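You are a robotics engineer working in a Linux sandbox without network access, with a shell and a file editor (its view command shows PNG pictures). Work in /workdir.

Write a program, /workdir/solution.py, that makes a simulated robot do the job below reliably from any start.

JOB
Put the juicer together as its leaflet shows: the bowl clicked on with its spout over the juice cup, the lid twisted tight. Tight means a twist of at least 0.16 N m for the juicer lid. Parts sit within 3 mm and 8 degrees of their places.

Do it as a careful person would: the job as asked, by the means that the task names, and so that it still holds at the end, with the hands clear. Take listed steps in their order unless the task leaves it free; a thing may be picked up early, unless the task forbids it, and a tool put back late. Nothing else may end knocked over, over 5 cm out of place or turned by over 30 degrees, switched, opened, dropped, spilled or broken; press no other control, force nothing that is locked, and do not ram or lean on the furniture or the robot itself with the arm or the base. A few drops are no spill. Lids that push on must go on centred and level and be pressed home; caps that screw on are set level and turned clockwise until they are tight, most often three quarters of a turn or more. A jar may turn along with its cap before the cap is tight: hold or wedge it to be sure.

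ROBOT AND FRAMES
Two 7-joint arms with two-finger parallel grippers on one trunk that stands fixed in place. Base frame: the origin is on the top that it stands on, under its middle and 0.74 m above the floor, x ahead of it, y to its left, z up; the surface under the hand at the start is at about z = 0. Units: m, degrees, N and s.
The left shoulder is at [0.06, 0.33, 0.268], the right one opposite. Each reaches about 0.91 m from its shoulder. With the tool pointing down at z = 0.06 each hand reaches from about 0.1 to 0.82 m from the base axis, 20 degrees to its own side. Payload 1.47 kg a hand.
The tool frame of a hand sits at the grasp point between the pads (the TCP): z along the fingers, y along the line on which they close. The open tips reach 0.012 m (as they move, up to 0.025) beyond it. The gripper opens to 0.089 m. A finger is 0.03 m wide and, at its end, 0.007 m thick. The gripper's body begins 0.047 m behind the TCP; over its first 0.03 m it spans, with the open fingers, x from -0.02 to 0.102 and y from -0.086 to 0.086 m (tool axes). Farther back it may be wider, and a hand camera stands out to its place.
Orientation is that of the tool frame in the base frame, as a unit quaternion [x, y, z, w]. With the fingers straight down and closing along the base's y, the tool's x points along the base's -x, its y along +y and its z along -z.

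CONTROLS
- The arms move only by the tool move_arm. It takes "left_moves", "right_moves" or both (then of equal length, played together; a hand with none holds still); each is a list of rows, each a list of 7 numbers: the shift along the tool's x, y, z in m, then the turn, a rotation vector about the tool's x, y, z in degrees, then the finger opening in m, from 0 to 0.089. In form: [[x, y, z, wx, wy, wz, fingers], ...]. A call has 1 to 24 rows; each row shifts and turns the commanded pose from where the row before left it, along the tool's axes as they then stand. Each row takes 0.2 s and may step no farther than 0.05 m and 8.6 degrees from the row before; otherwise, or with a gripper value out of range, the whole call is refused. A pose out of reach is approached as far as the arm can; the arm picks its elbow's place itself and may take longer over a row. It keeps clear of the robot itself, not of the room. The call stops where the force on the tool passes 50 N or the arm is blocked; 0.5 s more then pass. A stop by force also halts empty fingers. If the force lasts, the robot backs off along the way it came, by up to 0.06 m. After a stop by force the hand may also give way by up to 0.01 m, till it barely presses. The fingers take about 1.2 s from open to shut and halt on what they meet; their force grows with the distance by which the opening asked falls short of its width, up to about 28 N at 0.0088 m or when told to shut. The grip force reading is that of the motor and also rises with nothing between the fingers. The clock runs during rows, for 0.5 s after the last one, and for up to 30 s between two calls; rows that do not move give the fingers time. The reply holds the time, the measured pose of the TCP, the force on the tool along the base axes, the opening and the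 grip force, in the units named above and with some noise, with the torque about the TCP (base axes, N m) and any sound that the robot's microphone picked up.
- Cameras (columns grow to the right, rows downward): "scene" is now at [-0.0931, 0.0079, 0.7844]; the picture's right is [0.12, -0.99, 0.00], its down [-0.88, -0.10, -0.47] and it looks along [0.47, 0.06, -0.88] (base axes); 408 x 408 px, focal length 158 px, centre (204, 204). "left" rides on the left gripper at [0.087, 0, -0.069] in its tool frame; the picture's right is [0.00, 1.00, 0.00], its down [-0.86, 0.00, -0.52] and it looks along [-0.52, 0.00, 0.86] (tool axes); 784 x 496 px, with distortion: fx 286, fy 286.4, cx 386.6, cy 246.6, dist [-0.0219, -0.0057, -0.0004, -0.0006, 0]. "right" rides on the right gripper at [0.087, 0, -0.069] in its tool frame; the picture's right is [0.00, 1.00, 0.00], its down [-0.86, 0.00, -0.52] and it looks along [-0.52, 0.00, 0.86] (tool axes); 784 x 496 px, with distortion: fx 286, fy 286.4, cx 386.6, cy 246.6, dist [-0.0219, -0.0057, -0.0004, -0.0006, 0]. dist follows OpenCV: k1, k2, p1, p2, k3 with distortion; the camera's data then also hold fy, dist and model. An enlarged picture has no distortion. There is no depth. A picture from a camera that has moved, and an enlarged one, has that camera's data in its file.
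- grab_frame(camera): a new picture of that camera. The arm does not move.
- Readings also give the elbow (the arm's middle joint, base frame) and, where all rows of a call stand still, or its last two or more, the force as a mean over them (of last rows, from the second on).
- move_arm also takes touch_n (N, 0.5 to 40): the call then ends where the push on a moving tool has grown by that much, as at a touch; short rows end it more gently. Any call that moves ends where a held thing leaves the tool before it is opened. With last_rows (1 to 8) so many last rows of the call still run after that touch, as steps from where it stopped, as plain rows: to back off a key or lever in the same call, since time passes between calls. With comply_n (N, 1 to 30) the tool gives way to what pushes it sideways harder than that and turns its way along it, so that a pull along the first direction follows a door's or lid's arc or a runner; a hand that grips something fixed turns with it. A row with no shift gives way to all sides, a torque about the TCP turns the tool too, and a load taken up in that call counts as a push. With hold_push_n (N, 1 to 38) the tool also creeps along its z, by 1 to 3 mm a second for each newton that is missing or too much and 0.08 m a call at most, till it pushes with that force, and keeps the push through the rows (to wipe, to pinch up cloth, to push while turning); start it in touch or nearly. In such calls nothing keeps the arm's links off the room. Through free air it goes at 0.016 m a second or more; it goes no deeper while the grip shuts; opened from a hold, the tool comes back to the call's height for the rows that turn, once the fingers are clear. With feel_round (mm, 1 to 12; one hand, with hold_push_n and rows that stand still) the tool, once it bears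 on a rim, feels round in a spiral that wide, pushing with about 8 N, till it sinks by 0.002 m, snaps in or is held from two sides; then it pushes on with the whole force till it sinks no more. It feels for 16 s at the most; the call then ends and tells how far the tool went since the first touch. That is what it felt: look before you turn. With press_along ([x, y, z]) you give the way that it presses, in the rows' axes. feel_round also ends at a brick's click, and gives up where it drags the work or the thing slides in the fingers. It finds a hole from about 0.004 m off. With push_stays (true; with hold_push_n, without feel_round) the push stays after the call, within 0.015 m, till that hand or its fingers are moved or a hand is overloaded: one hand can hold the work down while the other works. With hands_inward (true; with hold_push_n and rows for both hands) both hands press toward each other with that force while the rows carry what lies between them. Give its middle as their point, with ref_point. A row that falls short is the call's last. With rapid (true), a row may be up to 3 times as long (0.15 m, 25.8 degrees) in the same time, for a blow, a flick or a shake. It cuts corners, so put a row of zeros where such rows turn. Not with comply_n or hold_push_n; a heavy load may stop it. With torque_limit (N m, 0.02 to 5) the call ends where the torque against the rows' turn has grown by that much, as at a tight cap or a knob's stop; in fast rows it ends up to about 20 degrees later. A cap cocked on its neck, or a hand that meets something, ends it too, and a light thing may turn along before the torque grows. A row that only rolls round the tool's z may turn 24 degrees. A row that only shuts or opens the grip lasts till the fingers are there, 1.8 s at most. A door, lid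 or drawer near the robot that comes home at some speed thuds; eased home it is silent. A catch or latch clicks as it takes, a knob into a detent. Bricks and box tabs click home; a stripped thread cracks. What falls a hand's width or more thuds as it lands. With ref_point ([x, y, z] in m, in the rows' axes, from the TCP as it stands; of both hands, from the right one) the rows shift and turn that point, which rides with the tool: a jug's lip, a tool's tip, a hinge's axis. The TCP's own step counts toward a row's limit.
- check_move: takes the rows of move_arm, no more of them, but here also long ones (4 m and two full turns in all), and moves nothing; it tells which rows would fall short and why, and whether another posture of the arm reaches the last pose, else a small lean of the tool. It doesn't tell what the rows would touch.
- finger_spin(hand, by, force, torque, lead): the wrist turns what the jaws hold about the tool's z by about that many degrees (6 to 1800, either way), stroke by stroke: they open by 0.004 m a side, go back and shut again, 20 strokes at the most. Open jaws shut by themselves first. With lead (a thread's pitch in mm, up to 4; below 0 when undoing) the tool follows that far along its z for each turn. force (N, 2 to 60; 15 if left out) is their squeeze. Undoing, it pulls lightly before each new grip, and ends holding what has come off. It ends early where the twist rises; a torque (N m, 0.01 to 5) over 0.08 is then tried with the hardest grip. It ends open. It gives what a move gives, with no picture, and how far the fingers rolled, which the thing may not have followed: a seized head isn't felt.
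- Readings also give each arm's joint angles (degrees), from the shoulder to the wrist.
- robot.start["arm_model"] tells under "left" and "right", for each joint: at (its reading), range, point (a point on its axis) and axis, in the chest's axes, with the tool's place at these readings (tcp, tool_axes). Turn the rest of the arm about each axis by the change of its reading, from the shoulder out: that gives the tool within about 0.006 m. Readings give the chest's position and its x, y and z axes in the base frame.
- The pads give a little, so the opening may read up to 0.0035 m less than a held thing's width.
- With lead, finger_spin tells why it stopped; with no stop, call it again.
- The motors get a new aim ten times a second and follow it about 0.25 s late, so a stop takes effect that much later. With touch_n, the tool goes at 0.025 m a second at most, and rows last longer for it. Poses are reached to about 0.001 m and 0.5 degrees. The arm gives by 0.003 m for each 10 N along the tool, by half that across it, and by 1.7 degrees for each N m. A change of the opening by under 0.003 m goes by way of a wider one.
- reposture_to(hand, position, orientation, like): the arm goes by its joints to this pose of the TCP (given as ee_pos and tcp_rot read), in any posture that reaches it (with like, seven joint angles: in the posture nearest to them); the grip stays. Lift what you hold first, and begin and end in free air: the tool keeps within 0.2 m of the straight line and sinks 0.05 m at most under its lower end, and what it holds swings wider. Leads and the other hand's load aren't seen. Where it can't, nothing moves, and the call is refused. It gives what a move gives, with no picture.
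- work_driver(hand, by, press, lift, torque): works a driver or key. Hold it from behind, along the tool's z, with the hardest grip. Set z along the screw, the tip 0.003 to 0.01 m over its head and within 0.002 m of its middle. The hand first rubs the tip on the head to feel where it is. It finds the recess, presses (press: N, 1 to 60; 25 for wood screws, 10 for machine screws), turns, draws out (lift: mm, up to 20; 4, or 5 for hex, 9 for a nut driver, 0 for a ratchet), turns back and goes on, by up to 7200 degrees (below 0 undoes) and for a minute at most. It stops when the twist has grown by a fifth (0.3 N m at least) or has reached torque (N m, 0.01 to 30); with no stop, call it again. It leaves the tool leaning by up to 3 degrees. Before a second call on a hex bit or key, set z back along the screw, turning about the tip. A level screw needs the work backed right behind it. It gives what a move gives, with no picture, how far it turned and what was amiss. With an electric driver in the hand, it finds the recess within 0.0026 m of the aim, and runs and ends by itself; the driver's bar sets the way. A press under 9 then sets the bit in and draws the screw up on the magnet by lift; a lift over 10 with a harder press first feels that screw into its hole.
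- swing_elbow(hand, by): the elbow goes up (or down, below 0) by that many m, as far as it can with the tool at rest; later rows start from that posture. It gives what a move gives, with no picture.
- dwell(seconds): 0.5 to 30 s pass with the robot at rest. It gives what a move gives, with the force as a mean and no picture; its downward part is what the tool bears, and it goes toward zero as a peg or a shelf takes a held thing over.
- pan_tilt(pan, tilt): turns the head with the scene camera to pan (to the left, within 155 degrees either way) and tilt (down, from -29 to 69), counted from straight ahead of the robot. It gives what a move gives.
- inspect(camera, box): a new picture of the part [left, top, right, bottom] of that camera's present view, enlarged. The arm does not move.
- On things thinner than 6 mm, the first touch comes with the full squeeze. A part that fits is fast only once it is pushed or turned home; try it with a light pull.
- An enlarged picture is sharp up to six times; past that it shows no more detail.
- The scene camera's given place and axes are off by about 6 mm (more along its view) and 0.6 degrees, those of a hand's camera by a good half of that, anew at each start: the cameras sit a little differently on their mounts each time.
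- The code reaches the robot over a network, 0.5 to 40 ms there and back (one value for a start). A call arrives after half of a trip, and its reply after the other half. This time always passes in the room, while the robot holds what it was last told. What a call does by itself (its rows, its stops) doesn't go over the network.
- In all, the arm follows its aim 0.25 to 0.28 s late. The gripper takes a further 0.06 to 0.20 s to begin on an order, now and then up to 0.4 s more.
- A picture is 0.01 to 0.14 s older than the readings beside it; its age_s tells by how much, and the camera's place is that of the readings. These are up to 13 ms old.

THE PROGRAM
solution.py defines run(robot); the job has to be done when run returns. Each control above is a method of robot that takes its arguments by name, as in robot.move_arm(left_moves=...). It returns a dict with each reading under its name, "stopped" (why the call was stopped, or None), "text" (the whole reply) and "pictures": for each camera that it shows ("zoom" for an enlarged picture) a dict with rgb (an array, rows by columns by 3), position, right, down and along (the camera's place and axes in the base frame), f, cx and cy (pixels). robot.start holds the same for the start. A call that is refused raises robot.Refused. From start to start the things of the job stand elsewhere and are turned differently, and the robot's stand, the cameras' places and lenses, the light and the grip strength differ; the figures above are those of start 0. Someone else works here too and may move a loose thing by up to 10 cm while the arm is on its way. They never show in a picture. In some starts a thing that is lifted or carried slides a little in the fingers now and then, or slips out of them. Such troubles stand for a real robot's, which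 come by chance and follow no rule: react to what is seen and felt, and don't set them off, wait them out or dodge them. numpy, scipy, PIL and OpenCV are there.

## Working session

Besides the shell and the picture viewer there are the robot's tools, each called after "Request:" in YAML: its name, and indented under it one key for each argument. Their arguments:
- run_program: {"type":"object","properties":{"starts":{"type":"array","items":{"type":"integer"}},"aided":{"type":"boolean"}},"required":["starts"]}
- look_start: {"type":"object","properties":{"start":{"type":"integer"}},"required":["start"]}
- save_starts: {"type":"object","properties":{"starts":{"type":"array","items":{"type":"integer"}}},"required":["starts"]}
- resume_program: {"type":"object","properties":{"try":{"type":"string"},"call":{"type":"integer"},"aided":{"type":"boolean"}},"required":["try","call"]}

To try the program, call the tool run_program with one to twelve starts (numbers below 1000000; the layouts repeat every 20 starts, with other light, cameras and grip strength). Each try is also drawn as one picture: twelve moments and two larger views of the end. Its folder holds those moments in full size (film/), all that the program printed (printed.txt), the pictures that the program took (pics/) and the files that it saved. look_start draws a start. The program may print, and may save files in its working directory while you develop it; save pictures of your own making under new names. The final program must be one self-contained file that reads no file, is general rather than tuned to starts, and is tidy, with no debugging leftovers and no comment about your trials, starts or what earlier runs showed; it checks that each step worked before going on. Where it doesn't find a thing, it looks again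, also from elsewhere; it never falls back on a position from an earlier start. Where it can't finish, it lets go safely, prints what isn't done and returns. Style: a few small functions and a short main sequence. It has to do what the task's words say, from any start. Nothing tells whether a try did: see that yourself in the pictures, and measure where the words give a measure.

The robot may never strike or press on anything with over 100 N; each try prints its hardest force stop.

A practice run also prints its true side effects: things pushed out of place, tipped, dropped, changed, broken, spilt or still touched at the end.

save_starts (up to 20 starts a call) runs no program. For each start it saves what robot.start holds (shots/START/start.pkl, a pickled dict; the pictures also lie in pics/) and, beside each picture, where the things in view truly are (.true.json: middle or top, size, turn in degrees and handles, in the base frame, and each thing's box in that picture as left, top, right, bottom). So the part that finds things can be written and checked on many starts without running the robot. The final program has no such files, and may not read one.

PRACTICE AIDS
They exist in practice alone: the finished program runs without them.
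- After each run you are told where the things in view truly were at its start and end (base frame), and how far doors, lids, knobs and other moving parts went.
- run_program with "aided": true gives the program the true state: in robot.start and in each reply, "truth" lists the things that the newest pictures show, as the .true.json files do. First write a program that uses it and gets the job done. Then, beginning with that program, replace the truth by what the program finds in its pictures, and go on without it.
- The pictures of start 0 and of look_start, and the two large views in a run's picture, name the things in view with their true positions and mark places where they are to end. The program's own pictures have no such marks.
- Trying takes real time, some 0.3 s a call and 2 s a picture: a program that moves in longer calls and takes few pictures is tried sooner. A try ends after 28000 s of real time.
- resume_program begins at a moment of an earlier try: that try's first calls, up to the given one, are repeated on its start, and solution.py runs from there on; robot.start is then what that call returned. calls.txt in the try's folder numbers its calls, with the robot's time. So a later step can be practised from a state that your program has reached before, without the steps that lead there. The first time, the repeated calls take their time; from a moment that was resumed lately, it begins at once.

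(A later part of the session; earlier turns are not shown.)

View /workdir/start0/pics/000_scene.png

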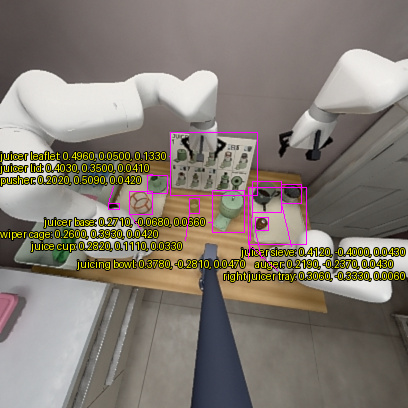

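```bash
cd /workdir && ls runs; ls runs/015_start8 runs/015_start8/pics | head -80; cat runs/015_start8/log.txt | cut -c1-200 | sed -n 1,30p; cat t10.py mont.py
```

```text
002_start0
003_start0
004_start0
005_start0
006_start0
007_start0
008_start0
009_start0
010_start0
011_start20
011_start21
011_start22
011_start23
011_start24
011_start25
012_start1
013_start2
013_start3
013_start4
013_start5
013_start6
013_start7
014_start0
015_start2
015_start3
015_start4
015_start5
015_start6
015_start7
015_start8
015_start9
016_start0
runs/015_start8:
calls.txt
film
film.png
log.txt
meta.pkl
pics
printed.txt
solution.py

runs/015_start8/pics:
000_left.json
000_left.png
000_right.json
000_right.png
000_scene.json
000_scene.png
011_zoom.json
011_zoom.png
012_zoom.json
012_zoom.png
013_zoom.json
013_zoom.png
016_zoom.json
016_zoom.png
018_zoom.json
018_zoom.png
021_zoom.json
021_zoom.png
023_zoom.json
023_zoom.png
027_zoom.json
027_zoom.png
030_zoom.json
030_zoom.png
032_zoom.json
032_zoom.png
036_zoom.json
036_zoom.png
042_zoom.json
042_zoom.png
043_scene.json
043_scene.png
056_zoom.json
056_zoom.png
062_zoom.json
062_zoom.png
064_zoom.json
064_zoom.png
070_zoom.json
070_zoom.png
075_zoom.json
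075_zoom.png
076_scene.json
076_scene.png
088_zoom.json
088_zoom.png
090_zoom.json
090_zoom.png
092_zoom.json
092_zoom.png
100_zoom.json
100_zoom.png
104_zoom.json
104_zoom.png
105_scene.json
105_scene.png
116_zoom.json
116_zoom.png
120_zoom.json
120_zoom.png
125_zoom.json
125_zoom.png
131_zoom.json
131_zoom.png
136_zoom.json
136_zoom.png
141_zoom.json
141_zoom.png
146_zoom.json
1 1s l survey>rise (393.6 241.0 397.6 y0 t0.1) F [0.4, -0.1, 0.2] Tz 0.03 w88.8 J 83 -40 -42 111 -26 100 -137 Ez0.52  
2 2s r survey>rise (378.1 -98.3 399.6 y0 t0.0) F [-1.5, 0.4, -0.2] Tz -0.04 w88.8 J 47 -15 -9 104 -2 91 -142 Ez0.56  
3 7s l survey>park>travel (428.3 442.9 419.7 y166 t7.4) F [0.3, -0.2, -0.1] Tz 0.02 w88.8 J 33 -29 -37 107 -15 89 -16 Ez0.54  
4 8s l survey>park>travel (430.8 460.6 421.2 y-180 t7.8) F [-0.7, -0.4, 0.1] Tz -0.02 w88.8 J 29 -27 -36 107 -15 88 -5 Ez0.55  
5 9s l survey>park>travel>lift_elbow (430.8 460.0 421.1 y180 t7.9) F [-0.1, 0.6, -0.1] Tz -0.03 w88.8 J 19 -24 -29 107 -10 87 -9 Ez0.56  
6 14s r survey>park>travel (427.2 -283.7 419.2 y-166 t7.5) F [-0.1, 0.3, 0.2] Tz 0.0 w88.8 J 11 -25 -4 111 0 86 -6 Ez0.56  
7 15s r survey>park>travel (429.9 -299.7 421.4 y180 t7.9) F [0.6, 0.0, -0.3] Tz 0.01 w88.8 J 8 -25 -2 111 -2 86 6 Ez0.56  
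TRUTH juicer leafletT(546.0 50.0 0 y-90 t0) juicer baseT(316.9 114.9 0 y-35 t0) juice cupT(349.0 466.0 4 y-171 t0) juicing bowlT(464.1 -278.6 4 y6 t0) wiper cageT(457.0 486.0 4 y-88 t0) juicer sieveT(
12 21s l survey>travel (288.2 146.7 299.8 y40 t0.2) F [-0.7, -1.1, -0.4] Tz -0.03 w88.8 J 63 -39 -18 137 -11 81 -89 Ez0.53  
14 24s l survey>travel (349.3 121.4 208.9 y105 t0.2) F [0.4, 0.5, -0.2] Tz -0.02 w88.8 J 48 -21 -12 141 -5 60 -35 Ez0.56  
16 26s l survey>travel (321.5 154.8 302.3 y175 t0.3) F [0.4, -0.1, 0.9] Tz -0.02 w88.8 J 35 -32 -1 134 0 78 29 Ez0.54  
18 29s l survey>travel (341.0 100.0 209.2 y-120 t0.5) F [-0.7, 0.0, 0.1] Tz 0.01 w88.8 J 23 -20 15 139 6 60 94 Ez0.56  
20 32s l survey>use>park>travel (432.7 460.6 420.6 y180 t8.3) F [-0.1, 0.4, 0.3] Tz -0.04 w88.8 J 23 -25 -32 107 -12 86 -8 Ez0.56  
21 35s r survey>travel (289.3 83.1 297.1 y140 t0.2) F [1.0, 1.1, 0.2] Tz 0.01 w88.8 J 15 -2 45 107 1 74 100 Ez0.56  
23 38s r survey>travel (305.6 142.6 211.0 y-155 t0.1) F [-0.5, 1.3, -0.1] Tz 0.0 w88.8 J 20 18 48 104 -15 65 48 Ez0.53  
25 42s r survey>travel (277.6 108.6 300.1 y-85 t0.3) F [0.2, 0.3, 0.7] Tz 0.0 w88.8 J 7 4 59 103 -4 75 -29 Ez0.56  
27 44s r survey>travel (325.6 144.4 206.8 y-20 t0.2) F [-0.5, 1.0, -0.3] Tz 0.01 w88.8 J 10 26 60 100 -24 68 -83 Ez0.52  
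28 45s r survey>travel>lift_elbow (325.6 144.4 207.2 y-20 t0.3) F [-0.1, 0.8, 1.4] Tz -0.03 w88.8 J 32 17 32 101 -10 64 -92 Ez0.53  
30 51s r pick>use>park>travel (426.6 -298.6 421.3 y180 t7.9) F [0.1, 0.6, -0.4] Tz 0.0 w88.8 J -9 -26 10 111 4 86 1 Ez0.55  
31 53s l pick>travel (349.0 468.4 146.4 y-161 t0.4) F [0.4, -0.3, 0.7] Tz 0.02 w77.8 J 12 -28 -37 153 -22 52 10 Ez0.54  
32 54s l pick>travel>lift_elbow (348.6 467.9 146.2 y-161 t0.4) F [-0.2, 0.7, -0.2] Tz -0.03 w77.8 J 4 -26 -29 154 -16 51 6 Ez0.55  
33 54s l pick>travel (348.6 465.8 141.8 y-161 t0.2) F [-1.1, -0.4, -0.5] Tz 0.03 w77.8 J 4 -26 -29 154 -16 50 6 Ez0.55  
  LOCATE juice cup T(349.0 466.0 4 y-171 t0) 
36 55s l pick (348.3 466.1 103.8 y-161 t0.3) F [-1.0, 0.0, 0.4] Tz -0.03 w77.8 J 4 -20 -31 157 -15 41 5 Ez0.56  
37 57s l pick (349.3 464.9 68.5 y-161 t0.4) F [-0.2, -0.4, 0.2] Tz 0.01 w77.8 J 6 -12 -33 159 -13 32 4 Ez0.56  
38 58s l pick>settle (348.6 465.1 71.1 y-161 t0.2) F [0.4, -0.2, 0.4] Tz 0.02 w77.8 J 6 -13 -33 159 -13 33 3 Ez0.56  
39 59s l pick>settle (348.4 466.1 71.0 y-161 t0.2) F [0.5, -1.1, 0.3] Tz -0.04 w77.8 J 6 -13 -33 159 -13 33 4 Ez0.56  
40 59s l pick>settle (349.5 465.3 69.3 y-161 t0.3) F [0.6, 0.5, -0.2] Tz 0.0 w77.8 J 6 -12 -33 158 -13 33 3 Ez0.56  
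41 61s l pick>fingers (349.6 465.8 69.5 y-161 t0.4) F [-0.8, -0.3, 0.5] Tz -0.02 w54.1 J 6 -12 -33 158 -13 33 3 Ez0.56  
42 62s l pick>rise (349.8 467.4 89.6 y-161 t0.4) F [-0.5, -0.3, -0.8] Tz -0.02 w54.1 J 5 -16 -32 157 -14 38 4 Ez0.56  
from t3 import *
import time,sys
def tp(T): return ' '.join('%.2f/%.2f'%(edge_score(SHAPES[n],v,T[None],.002)[0],tint_score(SHAPES[n],[v],T[None],True)[0]) for v in V)
BOX=grid(*[[-.06,.06]]*3)
for run in sys.argv[2:]:
  txt=run[-7:]
  for n in [k for k in SEARCH_ORDER[1:] if sys.argv[1] in k or sys.argv[1]=='all']:
    M=load(run); V=[view(m) for m in M[:3]]; TR=M[2]['truth']
    for v in V: v.cover(apply(pose_of(*TR[LEAFLET]['centre'][:2]),hull(LEAFLET)),.005)
    for s in(1,-1): V[0].cover(np.vstack([BOX+[.06,.33*s,z] for z in(0.06,.55)]))
    for o in SEARCH_ORDER[1:]:
        if o!=n:
          for v in V: v.cover(apply(tpose(TR[o]),hull(o)),.005)
    T=tpose(TR[n])
    p,s=search(SHAPES[n],V,strewn(raised(resting(n,0),.002),*TABLE,30000),FLAT); txt+=' %s %.2f %.0f%s'%(n[-4:],s,gap(p,T)*1000,'!!!'*int(gap(p,T)>.02))
    for v in V: v.cover(apply(T,hull(n)),.012)
    if n!=BASE: p,s=find_loose(n,V,TABLE); txt+=' f%.2f%s|'%(s,fmt(p)+tp(p) if s>.33 else '')
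  print(txt)
import sys,cv2,numpy as np
def mont(files,out,cols,scale=1.0,labels=True):
    ims=[cv2.imread(f) if isinstance(f,str) else f for f in files]
    ims=[cv2.resize(i,None,fx=scale,fy=scale,interpolation=cv2.INTER_AREA if scale<1 else cv2.INTER_CUBIC) for i in ims]
    h=max(i.shape[0] for i in ims); w=max(i.shape[1] for i in ims)
    rows=(len(ims)+cols-1)//cols
    M=np.zeros((rows*h,cols*w,3),np.uint8)
    for k,i in enumerate(ims):
        M[k//cols*h:k//cols*h+i.shape[0],k%cols*w:k%cols*w+i.shape[1]]=i
        if labels and isinstance(files[k],str): cv2.putText(M,files[k][-34:],(k%cols*w+3,k//cols*h+12),0,0.4,(0,255,255),1)
    cv2.imwrite(out,M)
if __name__=='__main__':
    mont(sys.argv[4:],sys.argv[1],int(sys.argv[2]),float(sys.argv[3]))
```

```bash
cd /workdir && for d in runs/012_start1 runs/015_start{2,3,5,8,9}; do echo == $d; grep -E "HEARD|VERIFY|LOST|SLID" $d/log.txt | sed -E 's/ J [-0-9 ]+Ez[0-9.]+//' | cut -c1-210; done
```

```text
== runs/012_start1
  VERIFY juice cup (208.3 120.6 9.0 y-31 t0.0) T(208.0 121.0 9 y-141 t0)
  INHAND juicing bowl (258.8 205.6 150.5 y-31 t0.4) T(260.2 201.7 150 y-31 t0) d [ 1.5 -3.9 -0.5] SLID base T(259.8 206.3 0 y-31 t0)
105 144s r lower>line (266.7 157.8 185.4 y-172 t0.4) F [1.7, -1.2, -3.7] Tz 0.02 w5.3 J3=113 STOP  5 (right hand): the force on the tool changed by as much as was asked; the commanded pose now l HEARD snap
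  VERIFY juicing bowl (259.8 206.3 100.0 y-31 t0.0) T(259.8 205.7 100 y-32 t0)
  VERIFY wiper cage (259.8 206.3 104.0 y-31 t0.0) T(260.0 207.0 104 y-159 t0)
  VERIFY juicer sieve (259.8 206.3 104.0 y-31 t0.0) T(253.0 209.0 101 y-26 t9)
  VERIFY auger (259.8 206.3 104.0 y-31 t0.0) T(260.0 207.0 104 y-81 t0)
  VERIFY juicer lid (259.8 206.3 173.0 y-31 t0.0) T(260.0 207.0 173 y164 t0)
  VERIFY pusher (259.8 207.3 187.0 y-31 t0.0) T(259.0 207.0 187 y19 t0)
== runs/015_start2
  VERIFY juice cup (368.3 258.6 9.0 y123 t0.0) T(367.0 258.0 9 y136 t0)
90 114s r lower (235.0 210.0 184.9 y-97 t0.2) F [0.2, 3.3, -2.2] Tz 0.02 w5.3 STOP  5 (right hand): the force on the tool changed by as much as was asked; the commanded pose now l HEARD snap
  VERIFY juicing bowl (283.9 204.5 100.0 y124 t0.0) T(283.9 204.5 100 y124 t0)
  VERIFY wiper cage (283.9 204.5 104.0 y124 t0.0) T(284.0 204.0 104 y-92 t0)
  VERIFY juicer sieve (283.9 204.5 104.0 y124 t0.0) T(277.0 209.0 101 y-41 t11)
  VERIFY auger (283.9 204.5 104.0 y124 t0.0) T(284.0 205.0 104 y59 t0)
  VERIFY juicer lid (283.9 204.5 173.0 y124 t0.0) T(284.0 204.0 173 y-57 t0)
  VERIFY pusher (283.9 204.5 187.0 y124 t0.0) T(285.0 205.0 187 y79 t0)
== runs/015_start3
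  VERIFY juice cup (264.2 224.6 9.0 y-153 t0.0) T(264.0 225.0 9 y123 t0)
  VERIFY juicing bowl (308.4 134.9 101.0 y-152 t0.0) T(308.4 134.9 101 y-152 t0)
116 139s l lower (276.5 104.0 210.7 y133 t0.5) F [0.6, 0.0, -0.4] Tz 0.0 w5.8 STOP  5 (left hand): the force on the tool changed by as much as was asked; the commanded pose now li HEARD snap
  VERIFY wiper cage (308.4 134.9 105.0 y-152 t0.0) T(309.0 134.0 104 y-157 t0)
  INHAND juicer sieve (307.3 134.8 206.6 y-152 t0.1) T(306.0 135.0 204 y-152 t1) d [-1.3  0.2 -2.6] SLID base T(309.6 135.5 0 y-153 t0)
  VERIFY juicer sieve (308.4 134.9 105.0 y-152 t0.0) T(302.0 140.0 99 y-152 t11)
  VERIFY auger (308.4 134.9 105.0 y-152 t0.0) T(308.0 135.0 104 y113 t0)
  LOST juicer lid T(404.0 377.0 2 y-53 t4) from (445.0 399.0 4.0 y-92 t0.0)
  INHAND juicer lid (310.2 135.3 205.3 y118 t0.0) T(310.0 133.0 206 y115 t3) d [-0.2 -2.3  0.7] SLID base T(309.6 135.5 0 y-153 t0)
  INHAND juicer lid (308.1 134.1 193.8 y118 t0.0) T(308.0 135.0 194 y114 t3) d [-0.1  0.9  0.2] SLID base T(309.6 135.5 0 y-153 t0)
  INHAND juicer lid (308.2 136.0 186.1 y118 t0.5) T(309.0 137.0 186 y115 t3) d [ 0.8  1.  -0.1] SLID base T(309.6 135.5 0 y-153 t0)
220 258s l lower (308.6 136.9 235.6 y-92 t0.4) F [0.2, 0.5, -1.3] Tz 0.04 w45.3 STOP  5 (left hand): the force on the tool changed by as much as was asked; the commanded pose now li HEARD pop
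221 258s l tighten (309.3 136.4 235.3 y-104 t0.4) F [-2.6, 2.1, 5.2] Tz 0.06 w45.3  HEARD snap
  VERIFY juicer lid (308.4 134.9 174.0 y-152 t0.0) T(309.0 135.0 173 y-66 t0)
  VERIFY pusher (308.4 134.9 188.0 y-152 t0.0) T(308.0 135.0 187 y93 t0)
== runs/015_start5
  VERIFY juice cup (236.9 231.8 9.0 y-116 t0.0) T(237.0 232.0 9 y54 t0)
  INHAND juicing bowl (327.1 188.8 150.7 y-116 t0.6) T(324.5 189.8 151 y-119 t2) d [-2.6  1.   0.3] SLID base T(326.8 188.0 0 y-116 t0)
  VERIFY juicing bowl (325.7 188.8 101.0 y-121 t0.0) T(325.7 188.8 101 y-121 t0)
116 141s l lower (299.2 152.8 210.2 y144 t0.6) F [2.6, -1.8, -0.8] Tz -0.1 w6.1 STOP  5 (left hand): the force on the tool changed by as much as was asked; the commanded pose now li HEARD snap
  VERIFY wiper cage (325.7 188.8 105.0 y-121 t0.0) T(327.0 188.0 104 y-88 t0)
  VERIFY juicer sieve (325.7 188.8 105.0 y-121 t0.0) T(334.0 185.0 99 y11 t10)
  VERIFY auger (325.7 188.8 105.0 y-121 t0.0) T(326.0 188.0 104 y-64 t0)
206 239s l lower (325.7 188.7 240.0 y-81 t0.3) F [0.3, -1.0, -1.9] Tz 0.03 w45.7 STOP  5 (left hand): the force on the tool changed by as much as was asked; the commanded pose now li HEARD pop
221 254s l tighten (326.2 188.4 236.2 y100 t0.2) F [1.6, -6.4, 4.1] Tz 0.23 w45.7  HEARD snap
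  VERIFY juicer lid (325.7 188.8 174.0 y-121 t0.0) T(326.0 188.0 173 y122 t0)
  VERIFY pusher (325.7 188.8 188.0 y-121 t0.0) T(326.0 188.0 187 y34 t0)
== runs/015_start8
  INHAND juice cup (258.1 32.0 31.2 y65 t0.1) T(261.0 40.0 17 y73 t3) d [  2.9   8.  -14.2] SLID base T(316.9 114.9 0 y-35 t0)
  INHAND juice cup (259.6 33.2 21.6 y65 t0.2) T(260.0 34.0 22 y73 t3) d [0.4 0.8 0.4] SLID base T(316.9 114.9 0 y-35 t0)
  INHAND juice cup (259.6 33.2 16.8 y65 t0.1) T(260.0 34.0 17 y73 t3) d [0.4 0.8 0.2] SLID base T(316.9 114.9 0 y-35 t0)
  VERIFY juice cup (259.6 33.0 9.0 y-35 t0.0) T(259.0 34.0 9 y71 t0)
80 108s r lower (282.2 150.1 184.7 y-135 t0.3) F [2.7, -2.8, -1.1] Tz 0.05 w5.1 STOP  5 (right hand): the force on the tool changed by as much as was asked; the commanded pose now l HEARD snap
  VERIFY juicing bowl (316.8 113.8 100.0 y-34 t0.0) T(316.8 113.8 100 y-34 t0)
  VERIFY wiper cage (316.8 113.8 104.0 y-34 t0.0) T(318.0 115.0 104 y-149 t0)
  VERIFY juicer sieve (316.8 113.8 104.0 y-34 t0.0) T(307.0 116.0 97 y-131 t13)
  INHAND auger (317.0 112.9 204.2 y51 t0.1) T(318.0 113.0 200 y51 t0) d [ 1.   0.1 -4.2] SLID base T(316.9 114.9 0 y-35 t0)
  VERIFY auger (316.8 113.8 104.0 y-34 t0.0) T(317.0 115.0 104 y50 t0)
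  VERIFY juicer lid (316.8 113.8 173.0 y-34 t0.0) T(317.0 115.0 173 y127 t0)
281 308s l lower (316.6 113.4 272.4 y141 t0.5) F [-0.4, 1.1, 0.6] Tz -0.02 w49.1 STOP  5 (left hand): the force on the tool changed by as much as was asked; the commanded pose now li HEARD pop
  VERIFY pusher (316.8 113.8 187.0 y-34 t0.0) T(317.0 113.0 187 y-169 t0)
== runs/015_start9
  INHAND juice cup (347.0 197.7 31.9 y-76 t0.2) T(347.0 198.0 29 y-78 t0) d [-0.   0.3 -2.9] SLID base T(272.7 128.6 0 y134 t0)
  VERIFY juice cup (344.7 198.1 9.0 y134 t0.0) T(345.0 199.0 9 y-78 t0)
89 114s r lower (285.8 176.1 185.2 y164 t0.3) F [0.3, 3.7, -1.9] Tz -0.01 w4.8 STOP  4 (right hand): the force on the tool changed by as much as was asked; the commanded pose now l HEARD snap
  VERIFY juicing bowl (272.5 129.3 100.0 y135 t0.0) T(272.5 129.3 100 y135 t0)
  VERIFY wiper cage (272.5 129.3 104.0 y135 t0.0) T(272.0 128.0 104 y-135 t0)
  LOST juicer sieve T(396.0 -297.0 4 y-60 t0) from (413.0 -362.0 4.0 y-70 t0.0)
  VERIFY juicer sieve (272.5 129.3 104.0 y135 t0.0) T(265.0 129.0 101 y4 t9)
  LOST auger T(370.0 -68.0 0 y-90 t0) from (280.0 -352.0 4.0 y-79 t0.0)
  VERIFY auger (272.5 129.3 104.0 y135 t0.0) T(273.0 129.0 104 y-114 t0)
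  VERIFY juicer lid (272.5 129.3 173.0 y135 t0.0) T(273.0 129.0 173 y-64 t0)
  VERIFY pusher (272.5 129.3 187.0 y135 t0.0) T(272.0 130.0 187 y75 t0)
```

```bash
cd /workdir && tail -60 runs/015_start8/log.txt | sed -E 's/ J [-0-9 ]+Ez[0-9.]+//' | cut -c1-200; cat runs/015_start8/printed.txt; cat src/aided.py | head -60
```

```text
226 253s l lower>settle (317.9 112.1 256.6 y-94 t0.1) F [0.0, -0.5, -0.7] Tz 0.04 w46.5  
227 254s l lower>settle (317.2 113.5 255.7 y-94 t0.5) F [0.3, 0.5, -0.7] Tz 0.01 w46.5  
228 254s l lower>settle (317.6 112.6 257.7 y-94 t0.1) F [0.4, 0.2, -1.9] Tz -0.02 w46.5  
229 255s l lower (317.0 112.5 247.9 y-94 t0.5) F [-1.5, -0.7, -0.7] Tz 0.0 w46.5  
  INHAND juicer lid (317.0 112.9 185.0 y-54 t0.4) T(317.0 114.0 185 y-54 t0) d [-0.   1.1  0. ]  base T(316.9 114.9 0 y-35 t0)
231 256s l lower>settle (317.3 112.5 247.9 y-94 t0.2) F [0.1, -0.7, -0.4] Tz -0.01 w46.5  
232 257s l lower>settle (316.1 113.6 247.7 y-94 t0.5) F [-0.1, 0.1, -0.8] Tz 0.01 w46.5  
233 257s l lower>settle (317.0 113.5 247.3 y-94 t0.5) F [-0.4, 0.2, -0.1] Tz 0.0 w46.5  
234 259s l lower (316.8 114.2 240.1 y-94 t0.3) F [-1.3, 0.4, 0.1] Tz 0.01 w46.5 STOP  5 (left hand): the force on the tool changed by as much as was asked; the commanded pose now li 
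235 260s l tighten (316.6 114.2 239.8 y-106 t0.3) F [1.1, 2.4, 5.3] Tz 0.01 w46.5  
236 261s l tighten (316.4 114.3 239.6 y-118 t0.3) F [1.3, 1.0, 2.9] Tz 0.06 w46.5  
237 262s l tighten (316.2 114.2 239.4 y-130 t0.3) F [1.6, 0.8, 3.7] Tz 0.02 w46.5  
238 263s l tighten (316.0 114.4 239.2 y-142 t0.3) F [1.6, 1.3, 4.9] Tz 0.06 w46.5  
239 264s l tighten (315.9 114.5 238.9 y-154 t0.3) F [0.6, 2.0, 4.2] Tz 0.05 w46.5  
240 265s l tighten (315.9 114.9 238.6 y-166 t0.1) F [0.6, 1.3, 3.8] Tz 0.04 w46.5  
241 266s l tighten (315.8 115.1 238.3 y-178 t0.1) F [1.5, 1.9, 3.7] Tz 0.01 w46.5  
242 266s l tighten (315.8 115.3 238.1 y170 t0.1) F [2.3, 1.6, 4.1] Tz 0.07 w46.5  
243 267s l tighten (316.1 115.6 237.7 y158 t0.3) F [0.0, 2.0, 4.2] Tz 0.0 w46.5  
244 268s l tighten (316.2 115.7 237.4 y146 t0.2) F [0.7, 4.5, 4.6] Tz 0.03 w46.5  
245 269s l tighten (316.2 115.8 237.4 y134 t0.3) F [1.9, 4.8, 3.5] Tz 0.01 w46.5  
246 270s l tighten (316.4 116.0 237.2 y123 t0.4) F [2.1, 2.5, 2.5] Tz 0.01 w46.5  
247 271s l tighten (316.6 116.1 236.9 y111 t0.2) F [2.1, 3.1, 2.2] Tz 0.05 w46.5  
248 272s l tighten (316.8 116.2 236.3 y99 t0.3) F [0.5, 4.5, 4.6] Tz 0.23 w46.5  
249 273s l tighten (317.1 116.0 236.0 y87 t0.3) F [1.9, 3.8, 4.4] Tz 0.33 w46.5  
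250 274s l release>fingers (317.0 116.1 235.9 y87 t0.3) F [-0.3, 0.1, 0.1] Tz 0.02 w51.6  
251 275s l release>fingers (317.0 116.0 235.9 y87 t0.3) F [0.3, -0.2, 0.0] Tz 0.02 w61.4  
252 277s l release (317.5 116.4 309.2 y86 t0.3) F [0.8, 0.4, -0.2] Tz 0.04 w61.4  
  VERIFY juicer lid (316.8 113.8 173.0 y-34 t0.0) T(317.0 115.0 173 y127 t0)
254 280s l pick>travel (261.8 514.1 149.2 y95 t0.5) F [-0.2, -0.1, -0.3] Tz 0.0 w71.5  
255 281s l pick>travel>lift_elbow (262.1 513.9 149.0 y95 t0.3) F [0.2, 1.1, -0.4] Tz -0.01 w71.5  
256 282s l pick>travel (258.0 512.0 154.2 y95 t0.5) F [-0.4, 0.2, 0.6] Tz -0.04 w71.5  
  LOCATE pusher T(259.0 512.0 4 y145 t0) 
259 283s l pick (256.9 510.2 116.1 y95 t0.5) F [0.7, -0.6, 0.6] Tz -0.01 w71.5  
260 285s l pick (259.8 511.1 89.7 y95 t0.1) F [-0.4, -0.4, -0.2] Tz -0.01 w71.5  
261 285s l pick>settle (258.7 511.3 88.2 y95 t0.1) F [0.2, -0.3, 0.0] Tz -0.03 w71.5  
262 286s l pick>settle (258.1 512.5 88.9 y95 t0.2) F [0.1, -0.1, 1.4] Tz 0.01 w71.5  
263 287s l pick>settle (259.2 512.5 89.3 y95 t0.3) F [0.6, -0.2, -0.6] Tz -0.02 w71.5  
264 289s l pick>fingers (259.0 512.4 89.2 y95 t0.2) F [0.8, -0.2, 0.1] Tz -0.02 w49.1  
265 290s l pick>rise (258.6 512.4 108.4 y95 t0.2) F [0.3, -0.5, -0.6] Tz 0.01 w49.1  
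266 295s l lower>travel (344.9 152.3 351.0 y138 t0.3) F [0.3, -0.2, -0.1] Tz -0.02 w49.1  
267 296s l lower>travel (316.7 116.6 354.3 y141 t0.3) F [0.4, 1.2, 0.1] Tz 0.01 w49.1  
268 297s l lower>travel>lift_elbow (316.8 116.2 354.6 y141 t0.3) F [-0.5, -0.5, 0.4] Tz -0.03 w49.1  
  INHAND pusher (316.8 115.9 269.4 y-169 t0.2) T(317.0 116.0 269 y-169 t0) d [ 0.2  0.1 -0.4]  base T(316.9 114.9 0 y-35 t0)
270 298s l lower>settle (316.8 114.0 354.3 y141 t0.4) F [0.2, -0.3, -0.8] Tz 0.04 w49.1  
271 299s l lower (316.1 113.5 339.2 y141 t0.3) F [0.3, -0.7, -0.4] Tz -0.01 w49.1  
  INHAND pusher (317.0 113.2 254.0 y-169 t0.4) T(317.0 113.0 254 y-169 t0) d [-0.  -0.2 -0. ]  base T(316.9 114.9 0 y-35 t0)
273 300s l lower>settle (317.1 114.6 339.3 y141 t0.5) F [1.3, 0.1, 0.0] Tz -0.01 w49.1  
274 301s l lower>settle (315.7 113.8 339.0 y141 t0.3) F [-0.3, 0.4, -0.7] Tz -0.02 w49.1  
275 301s l lower>settle (316.9 113.6 338.8 y141 t0.3) F [0.0, 0.0, -0.6] Tz 0.0 w49.1  
276 304s l lower (315.7 115.7 281.3 y141 t0.2) F [3.0, 0.0, 0.6] Tz 0.01 w49.1  
  INHAND pusher (316.3 115.4 196.1 y-169 t0.2) T(316.0 115.0 196 y-169 t0) d [-0.3 -0.4 -0.1]  base T(316.9 114.9 0 y-35 t0)
278 305s l lower>settle (316.4 114.6 279.5 y141 t0.3) F [1.5, 1.9, 0.4] Tz 0.03 w49.1  
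279 306s l lower>settle (316.4 114.7 279.4 y141 t0.3) F [1.9, 2.2, 1.2] Tz 0.0 w49.1  
280 306s l lower>settle (316.7 114.5 279.3 y141 t0.3) F [0.8, 4.0, 0.3] Tz 0.01 w49.1  
281 308s l lower (316.6 113.4 272.4 y141 t0.5) F [-0.4, 1.1, 0.6] Tz -0.02 w49.1 STOP  5 (left hand): the force on the tool changed by as much as was asked; the commanded pose now li HEARD pop
282 310s l release>fingers (315.9 111.3 272.5 y141 t0.5) F [0.2, -0.3, -0.1] Tz 0.01 w54.3  
283 310s l release>fingers (315.9 111.3 272.5 y141 t0.5) F [-0.9, 0.3, -0.3] Tz 0.0 w64.6  
284 312s l release (315.7 114.4 326.4 y141 t0.5) F [-0.4, -0.1, -0.9] Tz 0.04 w64.6  
  VERIFY pusher (316.8 113.8 187.0 y-34 t0.0) T(317.0 113.0 187 y-169 t0)
286 314s l park>travel (429.4 459.0 421.7 y180 t7.8) F [0.9, 0.2, 0.4] Tz 0.04 w64.6  
def survey(s):
    s.things = {LEAFLET: pose_of(0.5, 0.1), BASE: pose_of(0.3, 0.1)}
    for arm in s.arms:
        arm.rise(0.40 - arm.pose[2, 3])
    for arm in s.arms: s.park(arm)
    s.robot.pan_tilt(pan=8, tilt=52)
    CTX['name'] = 'over'
    s.robot.inspect(camera='scene', box=[110, 110, 300, 300])
    for arm in s.arms: s.robot.inspect(camera=arm.side, box=[130, 0, 654, 331])
    for n in list(SHAPES) + [LEAFLET]: s.things[n] = tpose(TRUTH[n])
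    s.things[LEAFLET] = pose_of(*s.things[LEAFLET][:2, 3])
    log('TRUTH', *[n + ftr(n) for n in s.things])
    CTX['name'] = BASE
    for arm in s.arms:
        s.use(arm)
        B = s.things[BASE]; out = B[:2, 3] - arm.shoulder[:2]; az = np.arctan2(out[1], out[0])
        for w, z, side in ((-100, 0.30, 0.04), (-35, 0.21, -0.03), (35, 0.30, -0.04), (100, 0.21, 0.03)):
            arm.travel(pose_of(*B[:2, 3], z) @ spin(az + np.pi + w * DEG) @ DOWN @ pose_of(y=side), s.room())
            look(arm, corners(BASE, B), 0.012)
def locate(s, arm, name):
    CTX['name'] = name
    look(arm, corners(name, s.things[name]), 0.02)
    s.robot.grab_frame(camera='scene')
    new = tpose(TRUTH[name])
    log('  LOCATE', name, ftr(name), 'MOVED %.0f' % (gap(new, s.things[name]) * 1000) if gap(new, s.things[name]) > 0.003 else '')
    if TRUTH[name]['tilt'] > 10: raise Trouble(name + ' fell over')
    for n in SHAPES:
        if n not in s.mounted:
            if n != name and gap(tpose(TRUTH[n]), s.things[n]) > 0.003: log('  OTHER MOVED', n, fmt(s.things[n]), ftr(n))
            s.things[n] = tpose(TRUTH[n])
    return True
def in_hand(s, arm, name):
    CTX['name'] = name
    exp = arm.pose @ inv(arm.grip)
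    look(arm, corners(name, exp), 0.015)
    t = tpose(TRUTH[name]); d = (t[:3, 3] - exp[:3, 3])
    log('  INHAND', name, fmt(exp), ftr(name), 'd', (d * 1000).round(1), 'SLID' if np.linalg.norm(d) > 0.0025 or TRUTH[name]['tilt'] > 2 else '', 'base', ftr(BASE))
    if gap(tpose(TRUTH[BASE]), s.things[BASE]) > 0.002: log('  BASE MOVED'); s.things[BASE] = tpose(TRUTH[BASE])
    if np.linalg.norm(d) > 0.0015: arm.grip = inv(pose_of(*d) @ exp) @ arm.pose
def verify(s, arm, name):
    CTX['name'] = name
    look(arm, corners(name, s.things[name])[len(foot_points(name)):] if name not in (CUP, BOWL) else corners(name, s.things[name]), 0.03)
    if name == BOWL: s.things[BOWL] = tpose(TRUTH[BOWL])
    log('  VERIFY', name, fmt(s.things[name]), ftr(name))
def lost(s, arm, name):
    arm.opening = 0.089
    s.park(arm); CTX['name'] = 'lost ' + name
    s.robot.inspect(camera='scene', box=[110, 110, 300, 300])
    for a in s.arms: s.robot.inspect(camera=a.side, box=[130, 0, 654, 331])
    log('  LOST', name, ftr(name), 'from', fmt(s.things[name]))
    if TRUTH[name]['tilt'] > 10 or TRUTH[name]['foot_top_z'][0] > 0.02: raise Trouble(name + ' fell over')
    s.things[name] = tpose(TRUTH[name])
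Job.survey, Job.locate, Job.in_hand, Job.verify, Job.lost = survey, locate, in_hand, verify, lost
```

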